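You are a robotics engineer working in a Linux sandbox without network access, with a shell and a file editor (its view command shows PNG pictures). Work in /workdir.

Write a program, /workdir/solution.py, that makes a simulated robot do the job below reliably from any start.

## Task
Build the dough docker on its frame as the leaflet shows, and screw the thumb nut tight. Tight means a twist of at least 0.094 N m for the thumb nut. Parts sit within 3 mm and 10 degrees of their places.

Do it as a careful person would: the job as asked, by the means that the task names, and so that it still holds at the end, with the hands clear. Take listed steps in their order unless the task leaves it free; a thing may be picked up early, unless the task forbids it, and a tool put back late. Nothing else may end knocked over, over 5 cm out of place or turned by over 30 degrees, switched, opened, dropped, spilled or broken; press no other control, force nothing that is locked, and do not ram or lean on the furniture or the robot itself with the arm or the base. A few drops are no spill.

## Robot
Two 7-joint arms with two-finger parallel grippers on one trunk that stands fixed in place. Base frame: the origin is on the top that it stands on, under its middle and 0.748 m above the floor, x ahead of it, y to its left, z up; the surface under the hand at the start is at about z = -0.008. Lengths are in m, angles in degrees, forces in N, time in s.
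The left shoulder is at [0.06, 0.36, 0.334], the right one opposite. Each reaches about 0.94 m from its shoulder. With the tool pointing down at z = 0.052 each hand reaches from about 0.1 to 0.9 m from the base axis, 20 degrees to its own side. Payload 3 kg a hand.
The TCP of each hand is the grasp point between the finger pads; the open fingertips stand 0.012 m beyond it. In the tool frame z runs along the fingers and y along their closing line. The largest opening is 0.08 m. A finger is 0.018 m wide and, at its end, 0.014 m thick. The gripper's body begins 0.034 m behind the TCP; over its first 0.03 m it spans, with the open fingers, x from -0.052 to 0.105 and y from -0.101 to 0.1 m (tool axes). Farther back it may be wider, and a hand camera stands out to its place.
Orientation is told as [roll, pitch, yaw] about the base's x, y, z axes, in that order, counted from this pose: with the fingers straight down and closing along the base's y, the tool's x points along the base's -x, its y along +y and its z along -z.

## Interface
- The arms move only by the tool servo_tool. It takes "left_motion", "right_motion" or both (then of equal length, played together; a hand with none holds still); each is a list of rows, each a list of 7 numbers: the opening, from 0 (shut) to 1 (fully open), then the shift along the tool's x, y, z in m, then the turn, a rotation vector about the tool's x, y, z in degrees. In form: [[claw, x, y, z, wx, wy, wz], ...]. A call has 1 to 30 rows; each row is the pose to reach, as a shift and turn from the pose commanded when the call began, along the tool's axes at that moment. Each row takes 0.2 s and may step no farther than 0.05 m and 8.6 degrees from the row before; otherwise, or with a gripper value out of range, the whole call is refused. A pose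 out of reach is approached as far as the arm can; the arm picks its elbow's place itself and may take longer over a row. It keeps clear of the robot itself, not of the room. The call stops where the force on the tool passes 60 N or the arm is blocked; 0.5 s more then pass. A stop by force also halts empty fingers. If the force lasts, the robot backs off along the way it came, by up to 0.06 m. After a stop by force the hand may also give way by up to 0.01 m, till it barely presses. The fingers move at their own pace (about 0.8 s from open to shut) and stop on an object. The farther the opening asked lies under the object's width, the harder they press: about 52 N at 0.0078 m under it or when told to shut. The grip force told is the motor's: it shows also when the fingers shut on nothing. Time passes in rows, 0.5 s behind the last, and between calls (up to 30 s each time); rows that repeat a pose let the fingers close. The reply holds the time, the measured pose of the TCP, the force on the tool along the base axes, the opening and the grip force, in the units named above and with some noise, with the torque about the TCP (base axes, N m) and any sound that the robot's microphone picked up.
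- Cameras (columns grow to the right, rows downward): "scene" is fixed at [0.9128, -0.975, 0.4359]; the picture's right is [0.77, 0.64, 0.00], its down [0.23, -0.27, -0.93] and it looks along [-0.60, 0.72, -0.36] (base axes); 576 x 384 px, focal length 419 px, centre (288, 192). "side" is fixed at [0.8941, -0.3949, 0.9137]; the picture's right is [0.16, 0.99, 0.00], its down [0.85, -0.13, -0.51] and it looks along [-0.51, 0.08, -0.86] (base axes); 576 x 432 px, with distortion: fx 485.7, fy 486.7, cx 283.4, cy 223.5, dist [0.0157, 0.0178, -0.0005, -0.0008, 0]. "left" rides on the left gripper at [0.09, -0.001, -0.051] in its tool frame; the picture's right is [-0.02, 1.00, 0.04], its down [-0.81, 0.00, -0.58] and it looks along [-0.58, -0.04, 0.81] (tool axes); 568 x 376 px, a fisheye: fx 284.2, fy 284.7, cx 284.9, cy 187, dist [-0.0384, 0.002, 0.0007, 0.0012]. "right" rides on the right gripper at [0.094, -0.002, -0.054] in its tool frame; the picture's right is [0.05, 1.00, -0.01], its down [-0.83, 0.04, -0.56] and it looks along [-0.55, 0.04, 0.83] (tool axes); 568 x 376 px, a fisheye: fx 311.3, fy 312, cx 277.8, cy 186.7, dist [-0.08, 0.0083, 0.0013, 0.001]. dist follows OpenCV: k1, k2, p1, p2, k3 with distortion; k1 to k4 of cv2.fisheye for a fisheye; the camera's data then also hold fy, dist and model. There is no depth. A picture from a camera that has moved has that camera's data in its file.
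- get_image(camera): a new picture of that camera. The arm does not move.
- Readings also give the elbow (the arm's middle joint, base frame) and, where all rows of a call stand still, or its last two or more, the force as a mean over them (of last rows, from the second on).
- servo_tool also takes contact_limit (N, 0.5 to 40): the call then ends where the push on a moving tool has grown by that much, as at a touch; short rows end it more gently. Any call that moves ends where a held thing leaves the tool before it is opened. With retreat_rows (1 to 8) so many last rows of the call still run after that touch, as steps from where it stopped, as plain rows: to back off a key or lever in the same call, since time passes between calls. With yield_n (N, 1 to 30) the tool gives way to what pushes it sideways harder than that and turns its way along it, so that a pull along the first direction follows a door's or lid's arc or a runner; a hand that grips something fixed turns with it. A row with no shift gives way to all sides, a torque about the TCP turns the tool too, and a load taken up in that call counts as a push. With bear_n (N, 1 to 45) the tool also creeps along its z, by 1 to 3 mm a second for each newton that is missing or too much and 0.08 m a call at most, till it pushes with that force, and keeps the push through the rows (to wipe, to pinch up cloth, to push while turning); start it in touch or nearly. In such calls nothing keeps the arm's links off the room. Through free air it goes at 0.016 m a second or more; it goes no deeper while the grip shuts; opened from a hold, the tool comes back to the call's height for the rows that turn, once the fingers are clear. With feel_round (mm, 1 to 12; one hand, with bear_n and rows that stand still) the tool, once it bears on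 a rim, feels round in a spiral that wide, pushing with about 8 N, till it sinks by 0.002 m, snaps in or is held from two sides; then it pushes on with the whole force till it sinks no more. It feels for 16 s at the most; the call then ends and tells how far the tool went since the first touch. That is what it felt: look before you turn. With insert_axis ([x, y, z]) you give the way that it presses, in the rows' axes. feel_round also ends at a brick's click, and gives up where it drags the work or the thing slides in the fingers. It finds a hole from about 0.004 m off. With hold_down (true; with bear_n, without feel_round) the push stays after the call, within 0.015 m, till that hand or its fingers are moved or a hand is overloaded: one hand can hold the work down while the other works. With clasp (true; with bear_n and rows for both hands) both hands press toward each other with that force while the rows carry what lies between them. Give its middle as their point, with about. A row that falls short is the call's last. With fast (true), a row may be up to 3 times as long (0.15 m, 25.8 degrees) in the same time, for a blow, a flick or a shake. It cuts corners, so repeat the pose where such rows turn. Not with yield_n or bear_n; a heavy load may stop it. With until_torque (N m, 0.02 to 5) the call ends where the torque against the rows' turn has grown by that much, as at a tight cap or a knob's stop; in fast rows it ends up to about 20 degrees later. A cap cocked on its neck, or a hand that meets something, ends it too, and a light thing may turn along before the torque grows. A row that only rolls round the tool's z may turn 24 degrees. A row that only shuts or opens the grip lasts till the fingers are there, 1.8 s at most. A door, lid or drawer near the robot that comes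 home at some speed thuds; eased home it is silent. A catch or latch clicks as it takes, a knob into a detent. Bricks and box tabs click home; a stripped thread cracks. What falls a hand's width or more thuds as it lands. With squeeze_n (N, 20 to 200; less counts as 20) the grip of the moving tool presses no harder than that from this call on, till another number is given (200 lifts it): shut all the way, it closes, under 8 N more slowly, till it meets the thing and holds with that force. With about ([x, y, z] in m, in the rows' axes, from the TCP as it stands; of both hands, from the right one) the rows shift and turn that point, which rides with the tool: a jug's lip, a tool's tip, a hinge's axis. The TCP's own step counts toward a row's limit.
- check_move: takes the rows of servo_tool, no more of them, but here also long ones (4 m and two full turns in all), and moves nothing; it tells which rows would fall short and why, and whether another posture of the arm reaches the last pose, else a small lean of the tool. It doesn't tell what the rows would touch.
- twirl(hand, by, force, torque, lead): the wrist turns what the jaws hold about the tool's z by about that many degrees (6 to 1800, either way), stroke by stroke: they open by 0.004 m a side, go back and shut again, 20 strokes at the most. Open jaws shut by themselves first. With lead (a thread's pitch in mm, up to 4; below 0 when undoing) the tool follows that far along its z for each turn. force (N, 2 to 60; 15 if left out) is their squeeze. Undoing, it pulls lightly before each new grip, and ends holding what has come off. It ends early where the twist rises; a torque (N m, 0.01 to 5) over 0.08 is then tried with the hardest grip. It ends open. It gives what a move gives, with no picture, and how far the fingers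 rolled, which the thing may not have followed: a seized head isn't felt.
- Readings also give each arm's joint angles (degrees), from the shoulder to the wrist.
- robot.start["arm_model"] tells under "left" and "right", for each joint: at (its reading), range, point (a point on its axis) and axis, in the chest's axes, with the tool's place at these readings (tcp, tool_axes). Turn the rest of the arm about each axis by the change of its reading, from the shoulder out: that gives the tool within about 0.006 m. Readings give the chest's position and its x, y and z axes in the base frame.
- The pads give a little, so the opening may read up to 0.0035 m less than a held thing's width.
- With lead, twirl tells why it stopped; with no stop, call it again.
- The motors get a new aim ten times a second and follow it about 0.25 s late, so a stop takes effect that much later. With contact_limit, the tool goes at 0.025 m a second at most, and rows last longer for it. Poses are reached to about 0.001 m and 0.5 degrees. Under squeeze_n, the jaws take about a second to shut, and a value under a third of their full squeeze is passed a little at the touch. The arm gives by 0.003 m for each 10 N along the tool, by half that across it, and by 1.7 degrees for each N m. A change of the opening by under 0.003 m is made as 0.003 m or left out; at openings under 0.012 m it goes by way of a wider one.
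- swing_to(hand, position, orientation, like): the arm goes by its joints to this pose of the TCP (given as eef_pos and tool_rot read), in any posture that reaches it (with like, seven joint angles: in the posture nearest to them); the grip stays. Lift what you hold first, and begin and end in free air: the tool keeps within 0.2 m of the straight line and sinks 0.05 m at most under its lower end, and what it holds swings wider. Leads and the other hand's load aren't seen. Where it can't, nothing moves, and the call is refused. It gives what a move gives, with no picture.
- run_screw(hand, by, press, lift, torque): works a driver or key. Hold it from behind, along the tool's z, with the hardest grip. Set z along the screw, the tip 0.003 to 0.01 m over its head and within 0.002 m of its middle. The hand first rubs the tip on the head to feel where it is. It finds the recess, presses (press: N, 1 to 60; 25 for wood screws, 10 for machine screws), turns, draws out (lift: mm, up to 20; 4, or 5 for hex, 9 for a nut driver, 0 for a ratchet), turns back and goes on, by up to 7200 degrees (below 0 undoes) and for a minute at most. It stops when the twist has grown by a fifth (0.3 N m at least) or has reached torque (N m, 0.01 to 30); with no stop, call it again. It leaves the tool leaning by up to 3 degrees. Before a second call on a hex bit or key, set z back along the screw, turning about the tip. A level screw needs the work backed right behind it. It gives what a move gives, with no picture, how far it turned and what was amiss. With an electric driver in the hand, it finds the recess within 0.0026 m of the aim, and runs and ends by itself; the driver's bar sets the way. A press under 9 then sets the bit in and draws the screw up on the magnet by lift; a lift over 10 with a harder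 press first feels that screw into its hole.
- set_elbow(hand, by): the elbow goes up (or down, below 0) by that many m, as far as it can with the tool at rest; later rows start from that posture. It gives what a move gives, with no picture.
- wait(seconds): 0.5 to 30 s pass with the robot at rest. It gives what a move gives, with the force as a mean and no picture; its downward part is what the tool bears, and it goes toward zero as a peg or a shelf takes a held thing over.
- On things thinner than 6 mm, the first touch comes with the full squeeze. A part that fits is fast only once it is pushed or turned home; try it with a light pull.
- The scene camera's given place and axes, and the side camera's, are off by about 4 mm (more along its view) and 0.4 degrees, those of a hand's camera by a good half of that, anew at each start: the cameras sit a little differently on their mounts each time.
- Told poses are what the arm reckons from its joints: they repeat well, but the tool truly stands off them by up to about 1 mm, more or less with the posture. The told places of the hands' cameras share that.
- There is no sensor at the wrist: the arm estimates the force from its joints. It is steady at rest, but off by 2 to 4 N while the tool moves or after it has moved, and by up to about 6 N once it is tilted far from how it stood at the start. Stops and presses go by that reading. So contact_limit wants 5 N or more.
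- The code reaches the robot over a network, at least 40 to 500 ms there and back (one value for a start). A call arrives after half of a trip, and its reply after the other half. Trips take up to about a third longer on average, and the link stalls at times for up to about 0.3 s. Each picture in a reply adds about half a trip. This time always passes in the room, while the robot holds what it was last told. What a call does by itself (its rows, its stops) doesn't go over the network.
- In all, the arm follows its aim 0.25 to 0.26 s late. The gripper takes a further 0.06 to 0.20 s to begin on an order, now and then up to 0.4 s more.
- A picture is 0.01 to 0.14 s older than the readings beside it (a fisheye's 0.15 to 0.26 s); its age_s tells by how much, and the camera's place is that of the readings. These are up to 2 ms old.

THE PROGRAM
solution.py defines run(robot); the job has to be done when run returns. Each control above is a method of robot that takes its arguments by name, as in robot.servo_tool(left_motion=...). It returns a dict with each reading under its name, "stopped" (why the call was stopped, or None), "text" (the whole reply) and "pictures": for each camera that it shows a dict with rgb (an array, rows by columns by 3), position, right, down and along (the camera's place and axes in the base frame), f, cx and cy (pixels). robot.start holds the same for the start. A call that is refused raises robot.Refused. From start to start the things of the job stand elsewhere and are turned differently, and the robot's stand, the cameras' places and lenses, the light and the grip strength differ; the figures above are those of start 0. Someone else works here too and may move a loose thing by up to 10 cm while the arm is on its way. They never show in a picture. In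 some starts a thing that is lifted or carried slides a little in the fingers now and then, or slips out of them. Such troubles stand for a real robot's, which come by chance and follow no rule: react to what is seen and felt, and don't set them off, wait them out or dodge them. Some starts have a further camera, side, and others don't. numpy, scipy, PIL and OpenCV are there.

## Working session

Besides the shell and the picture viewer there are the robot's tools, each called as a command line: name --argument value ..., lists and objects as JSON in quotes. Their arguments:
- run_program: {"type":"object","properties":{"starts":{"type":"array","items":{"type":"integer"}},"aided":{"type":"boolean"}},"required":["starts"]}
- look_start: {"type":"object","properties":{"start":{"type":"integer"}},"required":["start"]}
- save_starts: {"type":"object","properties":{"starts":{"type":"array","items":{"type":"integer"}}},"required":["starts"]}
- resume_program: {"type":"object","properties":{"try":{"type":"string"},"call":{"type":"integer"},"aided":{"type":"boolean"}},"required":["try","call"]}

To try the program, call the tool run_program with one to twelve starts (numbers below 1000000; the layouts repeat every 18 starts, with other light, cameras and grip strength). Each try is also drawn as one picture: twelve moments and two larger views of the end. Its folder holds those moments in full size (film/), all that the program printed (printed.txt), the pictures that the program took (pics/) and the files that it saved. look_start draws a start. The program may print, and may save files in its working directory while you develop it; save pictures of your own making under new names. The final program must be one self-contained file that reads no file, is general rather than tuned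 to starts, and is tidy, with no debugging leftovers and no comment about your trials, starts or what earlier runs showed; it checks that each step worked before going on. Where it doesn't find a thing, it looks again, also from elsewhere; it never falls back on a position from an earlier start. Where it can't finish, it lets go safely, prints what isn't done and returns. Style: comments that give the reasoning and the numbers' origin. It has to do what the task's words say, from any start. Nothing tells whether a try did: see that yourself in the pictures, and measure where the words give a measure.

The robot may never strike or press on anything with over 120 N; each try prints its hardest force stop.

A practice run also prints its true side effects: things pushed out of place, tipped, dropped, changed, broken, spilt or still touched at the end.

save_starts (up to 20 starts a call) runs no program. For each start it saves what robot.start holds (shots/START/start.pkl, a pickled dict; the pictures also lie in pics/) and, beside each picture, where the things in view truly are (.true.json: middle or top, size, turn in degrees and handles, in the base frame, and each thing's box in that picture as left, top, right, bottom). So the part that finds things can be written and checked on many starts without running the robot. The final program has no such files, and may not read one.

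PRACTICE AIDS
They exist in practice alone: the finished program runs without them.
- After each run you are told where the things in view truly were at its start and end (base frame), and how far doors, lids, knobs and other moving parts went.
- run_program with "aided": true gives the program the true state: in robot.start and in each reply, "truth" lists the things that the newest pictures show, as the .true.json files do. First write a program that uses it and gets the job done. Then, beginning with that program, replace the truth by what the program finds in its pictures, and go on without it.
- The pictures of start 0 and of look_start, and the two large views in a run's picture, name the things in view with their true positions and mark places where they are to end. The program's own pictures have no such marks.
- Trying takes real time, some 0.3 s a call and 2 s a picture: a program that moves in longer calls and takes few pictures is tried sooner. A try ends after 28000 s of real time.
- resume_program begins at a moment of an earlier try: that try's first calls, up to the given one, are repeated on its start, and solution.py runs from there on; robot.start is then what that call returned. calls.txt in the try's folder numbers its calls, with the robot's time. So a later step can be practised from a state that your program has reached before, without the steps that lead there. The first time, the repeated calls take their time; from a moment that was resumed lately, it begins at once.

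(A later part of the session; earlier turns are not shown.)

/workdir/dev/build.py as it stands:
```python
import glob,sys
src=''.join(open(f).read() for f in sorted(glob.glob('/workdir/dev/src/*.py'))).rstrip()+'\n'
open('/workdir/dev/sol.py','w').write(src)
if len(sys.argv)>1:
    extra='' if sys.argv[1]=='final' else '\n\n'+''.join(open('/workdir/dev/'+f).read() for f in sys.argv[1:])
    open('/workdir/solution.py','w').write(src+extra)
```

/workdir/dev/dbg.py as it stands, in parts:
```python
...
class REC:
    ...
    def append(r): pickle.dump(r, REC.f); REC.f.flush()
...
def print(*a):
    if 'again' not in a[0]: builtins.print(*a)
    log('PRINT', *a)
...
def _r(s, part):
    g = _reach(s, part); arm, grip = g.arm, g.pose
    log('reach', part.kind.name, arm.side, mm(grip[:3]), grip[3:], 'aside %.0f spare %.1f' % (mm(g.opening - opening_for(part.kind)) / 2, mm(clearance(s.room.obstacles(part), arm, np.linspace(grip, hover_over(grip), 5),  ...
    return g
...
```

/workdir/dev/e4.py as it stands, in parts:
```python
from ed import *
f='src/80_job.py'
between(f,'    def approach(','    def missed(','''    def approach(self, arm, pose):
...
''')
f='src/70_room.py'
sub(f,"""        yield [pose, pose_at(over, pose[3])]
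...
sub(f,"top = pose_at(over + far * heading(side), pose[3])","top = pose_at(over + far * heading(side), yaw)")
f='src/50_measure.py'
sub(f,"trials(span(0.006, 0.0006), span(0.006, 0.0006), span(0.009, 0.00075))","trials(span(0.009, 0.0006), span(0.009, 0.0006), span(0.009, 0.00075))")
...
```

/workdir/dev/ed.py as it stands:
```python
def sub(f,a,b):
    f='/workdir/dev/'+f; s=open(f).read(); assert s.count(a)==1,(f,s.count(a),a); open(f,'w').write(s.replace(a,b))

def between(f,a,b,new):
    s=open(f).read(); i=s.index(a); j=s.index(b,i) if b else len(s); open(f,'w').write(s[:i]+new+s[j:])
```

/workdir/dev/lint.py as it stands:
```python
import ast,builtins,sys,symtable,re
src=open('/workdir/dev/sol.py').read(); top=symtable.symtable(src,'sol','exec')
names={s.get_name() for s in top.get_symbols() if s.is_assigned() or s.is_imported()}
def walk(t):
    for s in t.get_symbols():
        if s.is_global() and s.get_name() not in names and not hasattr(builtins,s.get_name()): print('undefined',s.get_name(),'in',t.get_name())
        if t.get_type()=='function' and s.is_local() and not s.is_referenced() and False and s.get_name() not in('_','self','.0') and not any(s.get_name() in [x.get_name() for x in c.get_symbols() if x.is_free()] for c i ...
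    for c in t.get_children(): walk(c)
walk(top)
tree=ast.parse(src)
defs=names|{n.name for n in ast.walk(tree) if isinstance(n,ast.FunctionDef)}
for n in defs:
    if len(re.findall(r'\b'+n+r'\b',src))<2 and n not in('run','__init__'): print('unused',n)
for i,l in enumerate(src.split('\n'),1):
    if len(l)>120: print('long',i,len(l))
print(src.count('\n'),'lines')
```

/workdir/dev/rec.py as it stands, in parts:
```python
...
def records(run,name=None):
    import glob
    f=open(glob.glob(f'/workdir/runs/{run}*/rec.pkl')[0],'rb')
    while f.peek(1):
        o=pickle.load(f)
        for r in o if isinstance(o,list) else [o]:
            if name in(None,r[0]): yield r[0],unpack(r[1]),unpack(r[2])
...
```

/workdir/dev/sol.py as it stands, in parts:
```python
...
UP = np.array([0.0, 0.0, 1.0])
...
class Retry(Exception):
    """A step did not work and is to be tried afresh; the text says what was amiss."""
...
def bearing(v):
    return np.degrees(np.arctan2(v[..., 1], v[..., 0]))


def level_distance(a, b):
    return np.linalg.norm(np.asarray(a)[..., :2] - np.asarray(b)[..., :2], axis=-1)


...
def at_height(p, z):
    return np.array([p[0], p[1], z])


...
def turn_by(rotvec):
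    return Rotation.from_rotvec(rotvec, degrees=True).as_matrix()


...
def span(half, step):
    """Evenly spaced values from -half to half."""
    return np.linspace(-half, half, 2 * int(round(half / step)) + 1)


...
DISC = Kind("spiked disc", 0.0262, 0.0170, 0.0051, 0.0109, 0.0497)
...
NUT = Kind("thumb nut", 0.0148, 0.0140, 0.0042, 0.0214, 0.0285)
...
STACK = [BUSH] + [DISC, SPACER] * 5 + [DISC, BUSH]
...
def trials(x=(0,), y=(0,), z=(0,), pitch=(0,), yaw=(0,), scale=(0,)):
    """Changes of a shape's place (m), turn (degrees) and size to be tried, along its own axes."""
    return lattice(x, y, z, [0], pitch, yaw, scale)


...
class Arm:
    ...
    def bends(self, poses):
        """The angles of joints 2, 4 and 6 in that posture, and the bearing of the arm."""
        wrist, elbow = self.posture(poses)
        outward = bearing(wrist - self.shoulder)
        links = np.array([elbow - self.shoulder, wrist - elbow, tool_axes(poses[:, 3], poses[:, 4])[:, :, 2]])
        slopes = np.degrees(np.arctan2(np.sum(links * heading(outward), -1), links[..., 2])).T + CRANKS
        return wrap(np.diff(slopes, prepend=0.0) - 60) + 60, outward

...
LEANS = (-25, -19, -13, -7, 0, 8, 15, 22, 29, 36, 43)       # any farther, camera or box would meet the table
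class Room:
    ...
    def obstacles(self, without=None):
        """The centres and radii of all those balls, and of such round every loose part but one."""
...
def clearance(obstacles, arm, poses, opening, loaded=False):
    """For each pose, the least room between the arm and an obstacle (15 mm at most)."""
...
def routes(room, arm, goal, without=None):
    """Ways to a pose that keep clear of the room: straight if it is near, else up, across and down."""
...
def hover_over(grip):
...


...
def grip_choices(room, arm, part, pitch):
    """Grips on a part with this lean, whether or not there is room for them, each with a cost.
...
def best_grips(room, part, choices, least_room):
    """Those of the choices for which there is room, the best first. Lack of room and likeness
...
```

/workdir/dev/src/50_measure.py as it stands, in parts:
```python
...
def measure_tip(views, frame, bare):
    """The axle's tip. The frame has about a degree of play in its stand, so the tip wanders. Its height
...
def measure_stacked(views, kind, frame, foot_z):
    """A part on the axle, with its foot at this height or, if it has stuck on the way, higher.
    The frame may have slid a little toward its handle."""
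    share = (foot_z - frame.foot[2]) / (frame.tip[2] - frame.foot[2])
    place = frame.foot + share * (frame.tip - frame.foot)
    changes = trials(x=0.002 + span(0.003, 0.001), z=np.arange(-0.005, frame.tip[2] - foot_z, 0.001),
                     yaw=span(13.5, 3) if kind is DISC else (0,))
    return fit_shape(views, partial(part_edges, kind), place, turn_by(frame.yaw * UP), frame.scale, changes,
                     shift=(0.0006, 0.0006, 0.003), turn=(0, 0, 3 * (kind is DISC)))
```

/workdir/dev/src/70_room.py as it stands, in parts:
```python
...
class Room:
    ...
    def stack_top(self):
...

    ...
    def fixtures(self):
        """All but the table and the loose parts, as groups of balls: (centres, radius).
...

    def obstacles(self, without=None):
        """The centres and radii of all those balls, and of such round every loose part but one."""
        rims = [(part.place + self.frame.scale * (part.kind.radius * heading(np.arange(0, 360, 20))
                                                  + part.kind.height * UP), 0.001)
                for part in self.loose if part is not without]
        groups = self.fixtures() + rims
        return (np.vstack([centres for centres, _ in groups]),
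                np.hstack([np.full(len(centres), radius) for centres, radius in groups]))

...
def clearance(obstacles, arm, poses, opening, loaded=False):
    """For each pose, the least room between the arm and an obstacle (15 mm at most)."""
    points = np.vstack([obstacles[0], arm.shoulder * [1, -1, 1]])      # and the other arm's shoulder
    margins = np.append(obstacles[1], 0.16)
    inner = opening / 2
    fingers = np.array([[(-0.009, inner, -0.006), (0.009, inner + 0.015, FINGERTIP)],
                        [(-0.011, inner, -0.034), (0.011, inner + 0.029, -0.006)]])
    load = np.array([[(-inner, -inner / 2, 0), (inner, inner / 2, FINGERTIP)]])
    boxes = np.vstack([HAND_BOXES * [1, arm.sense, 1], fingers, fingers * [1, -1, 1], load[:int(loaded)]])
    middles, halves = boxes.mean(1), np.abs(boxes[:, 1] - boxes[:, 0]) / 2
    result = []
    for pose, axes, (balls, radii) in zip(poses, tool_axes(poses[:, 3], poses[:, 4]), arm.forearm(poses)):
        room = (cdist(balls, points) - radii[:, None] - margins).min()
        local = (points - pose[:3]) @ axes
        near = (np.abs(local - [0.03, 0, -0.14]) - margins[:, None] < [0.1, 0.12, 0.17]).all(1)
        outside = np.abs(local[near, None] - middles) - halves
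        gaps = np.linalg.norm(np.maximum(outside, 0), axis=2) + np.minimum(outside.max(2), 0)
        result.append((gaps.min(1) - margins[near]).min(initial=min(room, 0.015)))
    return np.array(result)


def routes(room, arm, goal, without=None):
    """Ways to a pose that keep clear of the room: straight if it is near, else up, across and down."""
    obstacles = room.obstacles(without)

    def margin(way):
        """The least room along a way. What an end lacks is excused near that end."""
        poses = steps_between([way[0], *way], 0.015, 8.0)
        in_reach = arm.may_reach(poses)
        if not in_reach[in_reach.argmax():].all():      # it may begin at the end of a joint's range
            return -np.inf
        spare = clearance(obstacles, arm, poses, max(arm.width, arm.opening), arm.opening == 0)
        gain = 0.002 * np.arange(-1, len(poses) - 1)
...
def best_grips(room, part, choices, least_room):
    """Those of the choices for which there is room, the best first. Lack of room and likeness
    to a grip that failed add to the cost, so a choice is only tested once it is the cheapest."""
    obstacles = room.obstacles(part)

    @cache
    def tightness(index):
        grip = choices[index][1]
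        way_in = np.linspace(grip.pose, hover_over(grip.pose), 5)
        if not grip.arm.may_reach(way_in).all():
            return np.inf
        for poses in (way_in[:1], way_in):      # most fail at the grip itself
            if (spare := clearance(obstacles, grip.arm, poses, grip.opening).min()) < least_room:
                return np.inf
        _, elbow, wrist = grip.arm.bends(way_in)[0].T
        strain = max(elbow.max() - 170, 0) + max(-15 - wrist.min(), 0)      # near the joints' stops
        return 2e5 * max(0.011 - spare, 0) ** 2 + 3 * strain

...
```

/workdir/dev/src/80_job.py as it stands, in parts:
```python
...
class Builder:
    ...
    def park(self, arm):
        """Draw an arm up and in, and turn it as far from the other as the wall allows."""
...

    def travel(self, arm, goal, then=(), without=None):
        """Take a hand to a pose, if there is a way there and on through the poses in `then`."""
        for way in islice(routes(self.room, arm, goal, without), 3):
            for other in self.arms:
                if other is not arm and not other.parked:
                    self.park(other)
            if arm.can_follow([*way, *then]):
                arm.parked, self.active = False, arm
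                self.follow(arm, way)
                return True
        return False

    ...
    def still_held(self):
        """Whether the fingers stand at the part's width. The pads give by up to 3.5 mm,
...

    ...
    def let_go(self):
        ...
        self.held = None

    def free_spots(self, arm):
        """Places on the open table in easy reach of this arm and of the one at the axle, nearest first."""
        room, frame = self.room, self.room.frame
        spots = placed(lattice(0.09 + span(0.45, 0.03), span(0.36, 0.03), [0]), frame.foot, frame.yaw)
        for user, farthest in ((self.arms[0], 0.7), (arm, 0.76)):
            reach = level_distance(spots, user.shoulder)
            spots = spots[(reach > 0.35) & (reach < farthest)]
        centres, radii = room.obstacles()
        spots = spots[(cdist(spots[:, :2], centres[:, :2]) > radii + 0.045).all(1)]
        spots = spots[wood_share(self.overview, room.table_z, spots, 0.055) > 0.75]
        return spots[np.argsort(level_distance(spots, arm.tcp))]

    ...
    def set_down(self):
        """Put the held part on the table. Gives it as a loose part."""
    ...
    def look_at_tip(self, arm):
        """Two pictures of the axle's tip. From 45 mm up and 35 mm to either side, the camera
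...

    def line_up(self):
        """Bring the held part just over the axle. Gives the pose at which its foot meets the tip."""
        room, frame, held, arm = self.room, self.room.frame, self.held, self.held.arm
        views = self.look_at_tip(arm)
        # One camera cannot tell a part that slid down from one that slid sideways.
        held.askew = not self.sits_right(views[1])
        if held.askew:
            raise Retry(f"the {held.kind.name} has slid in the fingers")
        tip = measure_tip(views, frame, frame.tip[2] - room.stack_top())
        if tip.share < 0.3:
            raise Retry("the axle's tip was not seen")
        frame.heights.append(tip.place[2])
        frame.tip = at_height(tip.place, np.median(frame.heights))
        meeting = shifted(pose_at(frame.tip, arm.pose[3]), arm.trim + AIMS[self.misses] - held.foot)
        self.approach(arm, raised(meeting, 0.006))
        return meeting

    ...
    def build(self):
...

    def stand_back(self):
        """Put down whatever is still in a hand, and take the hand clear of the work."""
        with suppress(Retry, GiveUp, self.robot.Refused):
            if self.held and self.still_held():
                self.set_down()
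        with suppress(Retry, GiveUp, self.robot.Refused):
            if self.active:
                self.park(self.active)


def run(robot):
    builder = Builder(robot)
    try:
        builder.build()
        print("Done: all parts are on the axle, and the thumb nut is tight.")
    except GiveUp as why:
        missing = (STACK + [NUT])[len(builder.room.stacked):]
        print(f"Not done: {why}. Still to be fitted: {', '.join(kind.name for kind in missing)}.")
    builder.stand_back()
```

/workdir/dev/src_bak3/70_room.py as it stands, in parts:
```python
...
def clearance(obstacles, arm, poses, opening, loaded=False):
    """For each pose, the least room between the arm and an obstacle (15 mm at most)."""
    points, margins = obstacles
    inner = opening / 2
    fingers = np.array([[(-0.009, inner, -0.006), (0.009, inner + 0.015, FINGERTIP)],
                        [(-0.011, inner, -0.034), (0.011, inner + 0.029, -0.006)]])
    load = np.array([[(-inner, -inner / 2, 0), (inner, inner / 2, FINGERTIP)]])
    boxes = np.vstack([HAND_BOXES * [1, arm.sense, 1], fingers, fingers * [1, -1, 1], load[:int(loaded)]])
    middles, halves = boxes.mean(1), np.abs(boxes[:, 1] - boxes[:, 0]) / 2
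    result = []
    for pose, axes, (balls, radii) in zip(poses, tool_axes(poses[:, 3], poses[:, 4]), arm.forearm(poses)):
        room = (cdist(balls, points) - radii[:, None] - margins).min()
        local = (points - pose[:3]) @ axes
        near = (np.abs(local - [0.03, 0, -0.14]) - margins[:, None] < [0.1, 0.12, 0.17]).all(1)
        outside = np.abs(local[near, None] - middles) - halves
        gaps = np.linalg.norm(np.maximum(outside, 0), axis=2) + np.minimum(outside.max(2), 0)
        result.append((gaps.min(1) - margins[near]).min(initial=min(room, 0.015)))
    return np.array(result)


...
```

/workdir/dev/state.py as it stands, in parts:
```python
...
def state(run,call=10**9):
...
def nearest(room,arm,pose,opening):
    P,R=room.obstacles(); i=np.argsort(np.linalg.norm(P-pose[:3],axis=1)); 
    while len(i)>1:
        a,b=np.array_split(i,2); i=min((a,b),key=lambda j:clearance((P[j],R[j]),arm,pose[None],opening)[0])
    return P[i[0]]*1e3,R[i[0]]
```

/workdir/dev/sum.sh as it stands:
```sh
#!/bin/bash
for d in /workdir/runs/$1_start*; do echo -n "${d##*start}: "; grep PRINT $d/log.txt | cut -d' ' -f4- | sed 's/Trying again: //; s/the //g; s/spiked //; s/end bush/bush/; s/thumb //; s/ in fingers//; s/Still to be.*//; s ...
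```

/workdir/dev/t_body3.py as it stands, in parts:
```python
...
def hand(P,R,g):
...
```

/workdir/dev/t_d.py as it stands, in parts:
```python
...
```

View /workdir/view/a.png

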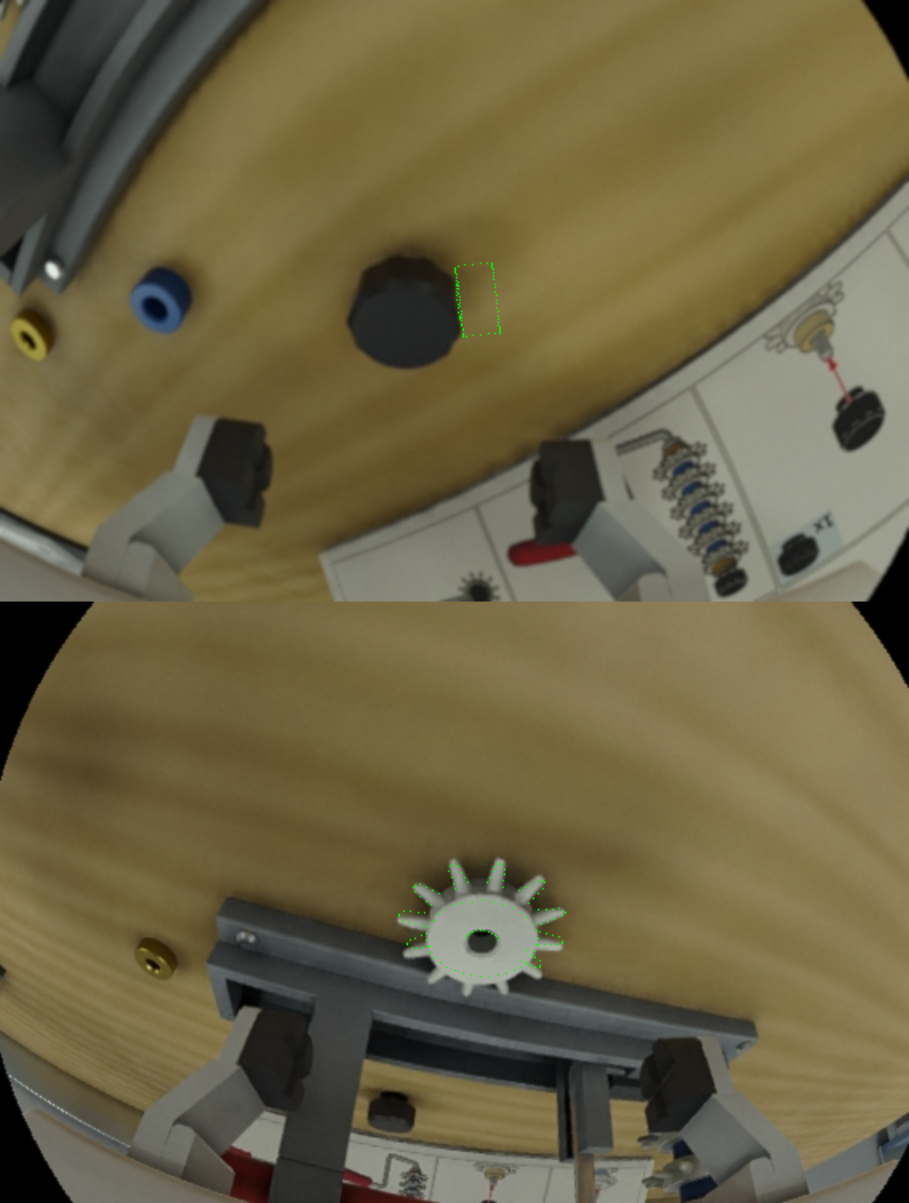

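```bash
cd /workdir/dev; cat > t_185b.py <<'EOF'
from state import *; import sys
np.set_printoptions(precision=1)
b=state('033_start185',999); room=b.room; p=min(room.loose,key=lambda p:level_distance(p.place,[.261,.167]))
for n,a,r in records('033_start185','measure_part'):
    if a[0].call==578: p.place=at_height(r.place,room.table_z); p.turn=bearing(r.axes[:,1])-90
print(p.place*1e3,p.turn,room.frame.yaw,(p.place-room.frame.foot)@turn_by(room.frame.yaw*UP)*1e3)
for a in b.arms:
    print(a.side,a.by_wall)
    for g in islice(best_grips(room,p,[(c,g) for pitch in LEANS for c,g in grip_choices(room,a,p,pitch)],-.03),10):
        a.opening=a.width=g.opening; w=np.linspace(g.pose,hover_over(g.pose),5); room.loose.remove(p); cl=clearance(room.obstacles(),a,w,g.opening)
        print(' ',g.pose[3:],round(g.opening*1e3),1e3*cl,nearest(room,a,w[cl.argmin()],g.opening),a.bends(w[:1])[0][0],next(routes(room,a,w[-1]),None) is not None); room.loose.append(p)
EOF
python3 t_185b.py; grep -h "left the tool" /workdir/runs/0[23]*/log.txt | cut -c1-70 | wc -l
```

```text
[261.2 167.   -8.2] -5.900607934863331 -133.32417508344878 [128.  -54.8   0. ]
left False
  [-50.9   0. ] 80 [-11.  -14.8 -14.8 -14.8  -2.2] (array([307. , 135.7,  89.4]), np.float64(0.015)) [ 19.3 171.6 -11. ] True
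  [-50.9   0. ] 66 [ -6.8 -15.6 -15.6 -15.6  -2.2] (array([311.2, 140.2,  89.4]), np.float64(0.015)) [ 19.3 171.5 -10.9] True
  [-20.9   0. ] 66 [-16.  -16.4 -16.4 -16.4  -5.2] (array([302.7, 131.2,  89.4]), np.float64(0.015)) [ 19.3 171.5 -10.9] False
  [-20.9   0. ] 80 [-16.  -16.  -16.  -16.   -5.2] (array([247.7,  72.8,  89.4]), np.float64(0.015)) [ 19.3 171.9 -11.2] False
  [-50.9   0. ] 80 [ -6.8 -16.5 -16.5 -16.5  -2.2] (array([315.4, 144.7,  89.4]), np.float64(0.015)) [ 19.3 171.4 -10.7] True
  [-20.9   0. ] 80 [-16.  -18.8 -18.8 -17.2  -5.2] (array([298.5, 126.7,  89.4]), np.float64(0.015)) [ 19.4 171.1 -10.5] True
  [-155.9   43. ] 66 [-20.9 -18.6 -18.6 -18.6 -15.2] (array([258.7, 107.7,  47.3]), np.float64(0.008)) [ 33.5 168.8 -13.3] True
  [-155.9   43. ] 80 [-20.9 -18.6 -18.6 -18.6 -19.1] (array([258.7, 107.7,  47.3]), np.float64(0.008)) [ 33.2 168.  -12.4] True
  [-155.9   43. ] 80 [-20.9 -18.6 -18.6 -18.6 -15.2] (array([258.7, 107.7,  47.3]), np.float64(0.008)) [ 33.8 169.7 -14.1] False
  [-65.9   8. ] 80 [-21.  -22.2 -23.4 -23.2  -9.4] (array([290. , 117.7,  89.4]), np.float64(0.015)) [ 16.7 168.6   2.3] True
right True
  [-20.9  -7. ] 80 [-6.3 -6.3 -6.3 -6.1  1.6] (array([258.7, 107.7,  47.3]), np.float64(0.008)) [ 37.6 119.5  23.2] True
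  [-28.4  -7. ] 80 [-6.1 -6.1 -6.1 -4.4  7.6] (array([298.5, 126.7,  89.4]), np.float64(0.015)) [ 37.8 118.8  24.6] True
  [-28.4  -7. ] 66 [-7.8 -7.8 -7.8 -5.9  6.8] (array([294.3, 122.2,  89.4]), np.float64(0.015)) [ 37.1 120.3  23.8] True
  [-20.9 -13. ] 80 [-8.  -4.3 -4.3 -3.7 -7. ] (array([243.4, 112. ,  -0.8]), np.float64(0.004)) [ 36.7 122.   22.4] True
  [-20.9  -7. ] 66 [-8.8 -8.9 -8.9 -6.8  1.6] (array([298.5, 126.7,  89.4]), np.float64(0.015)) [ 37.  120.9  22.4] True
  [-28.4 -13. ] 80 [-4.4 -2.1 -2.1 -4.6 -8.2] (array([267.4, 116.9,  63.1]), np.float64(0.008)) [ 37.  120.8  25.1] True
  [-20.9 -13. ] 66 [ -5.3  -1.7  -2.   -6.7 -10.1] (array([267.4, 116.9,  63.1]), np.float64(0.008)) [ 37.4 120.5  23.2] True
  [-28.4 -13. ] 66 [-1.5 -0.3 -1.1 -6.  -9.7] (array([267.4, 116.9,  63.1]), np.float64(0.008)) [ 37.6 119.3  25.8] True
  [-28.4  -7. ] 80 [-9.4 -9.4 -9.4 -7.3  6.1] (array([290. , 117.7,  89.4]), np.float64(0.015)) [ 36.4 121.7  23.1] True
  [-13.4 -13. ] 66 [-10.  -10.  -10.  -10.   -6.4] (array([247.7,  72.8,  89.4]), np.float64(0.015)) [ 37.2 121.7  20.5] True
26
```

```bash
cd /workdir/dev; cat ed.py; cat t_tip6.py; cp -r src src_bak5
```

```text
def sub(f,a,b):
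    f='/workdir/dev/'+f; s=open(f).read(); assert s.count(a)==1,(f,s.count(a),a); open(f,'w').write(s.replace(a,b))

def between(f,a,b,new):
    s=open(f).read(); i=s.index(a); j=s.index(b,i) if b else len(s); open(f,'w').write(s[:i]+new+s[j:])
from rec import *; import glob,sys
rows=[]
for d in sorted(glob.glob('../runs/025_*')+glob.glob('../runs/03[03]_*'))[int(sys.argv[1])::2]:
    fr=None
    try:
      for n,a,r in records(d.split('/')[-1],'measure_tip'):
        if fr is None: fr=a[1]; fr.heights=[]
        bare=a[2]+fr.tip[2]-a[1].tip[2]; v=a[0][-1]
        if bare>.024: fr.heights.append(r.place[2]); fr.tip=at_height(r.place,np.median(fr.heights)); continue
        if d[-3:]=='198' and v.call>520: break
        f=measure_tip(a[0],fr,bare); kind=DISC if bare>.015 else BUSH
        s=measure_stacked(a[0],kind,fr,fr.tip[2]-bare-kind.height*fr.scale)
        rows.append((d[8:11]+d[-4:],v.call,kind.name,(at_height(s.place,fr.tip[2])-f.place)@v.tool*1e3,f.share,s.share))
    except Exception as e: print(d,e)
pickle.dump(rows,open('/tmp/tip%s.pkl'%sys.argv[1],'wb'))
```

```bash
cd /workdir/dev; python3 - <<'EOF'
from ed import *
sub('src/50_measure.py','''    The frame may have slid a little toward its handle."""''','''    The frame may have slid a little toward its handle, and lean a little to either side."""''')
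sub('src/50_measure.py','''    changes = trials(x=0.002 + span(0.003, 0.001), z=np.arange(-0.005, frame.tip[2] - foot_z, 0.001),
                     yaw=span(13.5, 3) if kind is DISC else (0,))''','''    changes = trials(0.002 + span(0.003, 0.001), span(0.004 * share ** 2, 0.001),
                     np.arange(-0.005, frame.tip[2] - foot_z, 0.001), yaw=span(13.5, 3) if kind is DISC else (0,))''')
sub('src/80_job.py','''        tip = measure_tip(views, frame, frame.tip[2] - room.stack_top())
        if tip.share < 0.3:
            raise Retry("the axle's tip was not seen")
        frame.heights.append(tip.place[2])
        frame.tip = at_height(tip.place, np.median(frame.heights))
        meeting''','''        self.locate_tip(views)
        meeting''')
sub('src/80_job.py','''        room, frame, held, arm = self.room, self.room.frame, self.held, self.held.arm
        views = self.look_at_tip(arm)
        # One''','''        frame, held, arm = self.room.frame, self.held, self.held.arm
        views = self.look_at_tip(arm)
        # One''')
sub('src/80_job.py','''    def line_up(self):''','''    def locate_tip(self, views):
        """Bring the place of the axle's tip up to date with such pictures."""
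        room, frame = self.room, self.room.frame
        bare = frame.tip[2] - room.stack_top()
        # Close over a grey disc the grey tip hardly shows; but then that disc tells where it is.
        by_disc = bare < 0.025 and room.stacked[-1] is DISC
        if by_disc:
            fit = measure_stacked(views, DISC, frame, room.stack_top() - frame.scale * DISC.height)
        else:
            fit = measure_tip(views, frame, bare)
        if fit.share < 0.3:
            raise Retry("the axle's tip was not seen")
        if not by_disc:
            frame.heights.append(fit.place[2])
        frame.tip = at_height(fit.place, np.median(frame.heights))

    def line_up(self):''')
sub('src/70_room.py','''    def obstacles(self, without=None):
        """The centres and radii of all those balls, and of such round every loose part but one."""''','''    def obstacles(self, arm, wanted=None):
        """The centres and radii of all those balls, and of such round the other arm's shoulder and round
        every loose part but the wanted one. The robot guards that shoulder itself, so for a part
        that is hard to get the hand may try nearer to it."""''')
sub('src/70_room.py','''                for part in self.loose if part is not without]
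        groups = self.fixtures() + rims
''','''                for part in self.loose if part is not wanted]
        shoulder = [arm.shoulder * [1, -1, 1]], 0.16 - 0.01 * (wanted.failures if wanted else 0)
        groups = [*self.fixtures(), *rims, shoulder]
''')
sub('src/70_room.py','''    points = np.vstack([obstacles[0], arm.shoulder * [1, -1, 1]])      # and the other arm's shoulder
    margins = np.append(obstacles[1], 0.16)
''','''    points, margins = obstacles
''')
sub('src/70_room.py','def routes(room, arm, goal, without=None):','def routes(room, arm, goal, wanted=None):')
sub('src/70_room.py','    obstacles = room.obstacles(without)\n','    obstacles = room.obstacles(arm, wanted)\n')
sub('src/70_room.py','''    obstacles = room.obstacles(part)
''','''    obstacles = cache(partial(room.obstacles, wanted=part))
''')
sub('src/70_room.py','clearance(obstacles, grip.arm, poses, grip.opening)','clearance(obstacles(grip.arm), grip.arm, poses, grip.opening)')
sub('src/80_job.py','def travel(self, arm, goal, then=(), without=None):','def travel(self, arm, goal, then=(), wanted=None):')
sub('src/80_job.py','routes(self.room, arm, goal, without)','routes(self.room, arm, goal, wanted)')
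sub('src/80_job.py','centres, radii = room.obstacles()','centres, radii = room.obstacles(arm)')
EOF
grep -n "failures" src/*.py
```

```text
src/40_find.py:44:    failures: int = 0           # how often a hand set out for it in vain
src/70_room.py:82:        shoulder = [arm.shoulder * [1, -1, 1]], 0.16 - 0.01 * (wanted.failures if wanted else 0)
src/80_job.py:201:        for grip in islice(best_grips(self.room, part, choices, -0.0005 * (1 + part.failures)), 40):
src/80_job.py:241:        part.failures += 1
src/80_job.py:464:        while not any(part.kind is kind and part.failures < (8 if part.sure else 3) for part in room.loose):
src/80_job.py:468:        parts = [part for part in room.loose if part.kind is kind and part.failures < 8
src/80_job.py:469:                 or part.failures < 3 and level_distance(part.place, room.frame.foot) < 0.07]
src/80_job.py:472:        return min(parts, key=lambda part: (part.failures, level_distance(part.place, room.frame.foot)))
```

```bash
cd /workdir/dev; python3 - <<'EOF'
from ed import *
sub('src/70_room.py','0.16 - 0.01 * (wanted.failures if wanted else 0)','0.16 - 0.02 * (wanted.failures // 2 if wanted else 0)')
between('/workdir/dev/src/80_job.py','    def stand_back(self):',None,'''    def stand_back(self):
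        """Put down whatever is still in a hand, and take the hand clear of the work."""
        for _ in range(3):
            with suppress(Retry, GiveUp, self.robot.Refused):
                if self.held and self.still_held():
                    self.set_down()
                elif self.held:
                    self.let_go()
                if self.active:
                    self.park(self.active)
                return
        print("Not done: " + ("a part is still in the hand." if self.held else "the hand is not clear of the work."))


def run(robot):
    builder = Builder(robot)
    try:
        builder.build()
        print("All parts are on the axle, and the thumb nut is tight.")
    except GiveUp as why:
        missing = (STACK + [NUT])[len(builder.room.stacked):]
        print(f"Not done: {why}. Still to be fitted: {', '.join(kind.name for kind in missing)}.")
    builder.stand_back()
''')
sub('dbg.py','s.room.obstacles(part)','s.room.obstacles(arm, part)')
sub('state.py','P,R=room.obstacles();','P,R=room.obstacles(arm);')
EOF
sed -i 's/room.obstacles(),a/room.obstacles(a),a/' t_185b.py t_d.py; sed -i 's/s\/Done:.\*\/DONE\//s\/All parts.*\/DONE\//' sum.sh; cat sum.sh
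python3 build.py; cat > t_185c.py <<'EOF'
from state import *; import sys
np.set_printoptions(precision=1)
b=state('033_start185',999); room=b.room; p=min(room.loose,key=lambda p:level_distance(p.place,[.261,.167]))
p.place[:2]=.2612,.167; p.turn=-5.9
for f in range(1,8):
  p.failures=f; print(f)
  for g in islice(best_grips(room,p,[(c,g) for a in b.arms for pitch in LEANS for c,g in grip_choices(room,a,p,pitch)],-.0005*(1+f)),3):
        a=g.arm; a.opening=a.width=g.opening; w=np.linspace(g.pose,hover_over(g.pose),5); cl=clearance(room.obstacles(a,p),a,w,g.opening)
        print(' ',a.side,g.pose[3:],round(g.opening*1e3),1e3*cl,next(routes(room,a,w[-1],p),None) is not None)
EOF
python3 t_185c.py; python3 lint.py
```

```text
#!/bin/bash
for d in /workdir/runs/$1_start*; do echo -n "${d##*start}: "; grep PRINT $d/log.txt | cut -d' ' -f4- | sed 's/Trying again: //; s/the //g; s/spiked //; s/end bush/bush/; s/thumb //; s/ in fingers//; s/Still to be.*//; s/All parts.*/DONE/' | sort | uniq -c | awk '{$1=$1; printf "%s ", $0}'; grep -c ELBOW $d/log.txt; done
1
2
3
  right [-28.4 -13. ] 66 [-1.5 -0.3 -0.3  4.3 10.3] True
  right [-28.4 -13. ] 80 [-1.5  1.3  1.3  5.9  9.1] True
4
  right [-28.4 -13. ] 66 [-1.5 -0.3 -0.3  4.3 15. ] True
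  right [-28.4 -13. ] 80 [-1.5  1.3  1.3  5.9 15. ] True
5
  right [-28.4 -13. ] 66 [-1.5 -0.3 -0.3  4.3 15. ] True
  right [-28.4 -13. ] 80 [-1.5  1.3  1.3  5.9 15. ] True
  right [-28.4 -19. ] 66 [-2.9  5.9  6.6  4.3 -2.4] True
6
  right [-28.4 -13. ] 66 [-1.5 -0.3 -0.3  4.3 15. ] True
  right [-28.4 -13. ] 80 [-1.5  1.3  1.3  5.9 15. ] True
  right [-28.4 -19. ] 66 [-2.9  5.9  6.6 12.4 15. ] True
7
  right [-28.4 -13. ] 66 [-1.5 -0.3 -0.3  4.3 15. ] True
  right [-28.4 -13. ] 80 [-1.5  1.3  1.3  5.9 15. ] True
  right [-28.4 -19. ] 66 [-2.9  5.9  6.6 12.4 15. ] True
1755 lines
```

```bash
cd /workdir/dev; cat > src/05_head.py <<'EOF'
"""Build the dough docker on its frame, and screw the thumb nut tight.

1. Both hands look round. Colours give the rough places of the frame, the leaflet, the wall and the
   loose parts; outlines fitted to close pictures, and a touch of the table, give the exact ones.
2. Part by part, in the leaflet's order: pick it up, see how it sits in the fingers and where the
   axle's tip is, feel it onto the axle, let it slide home and see that it lies on the stack.
   A part that the hand cannot take upright, or that has slid in the fingers, is first set down
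   in the open and taken anew. One that has slipped out is looked for.
3. The nut is started under a light push and turned till it takes the twist.

Lengths are in m, angles in degrees and forces in N. Places are in the base frame unless told otherwise.
"""
EOF
python3 build.py dbg.py; python3 lint.py
```

```text
1767 lines
```

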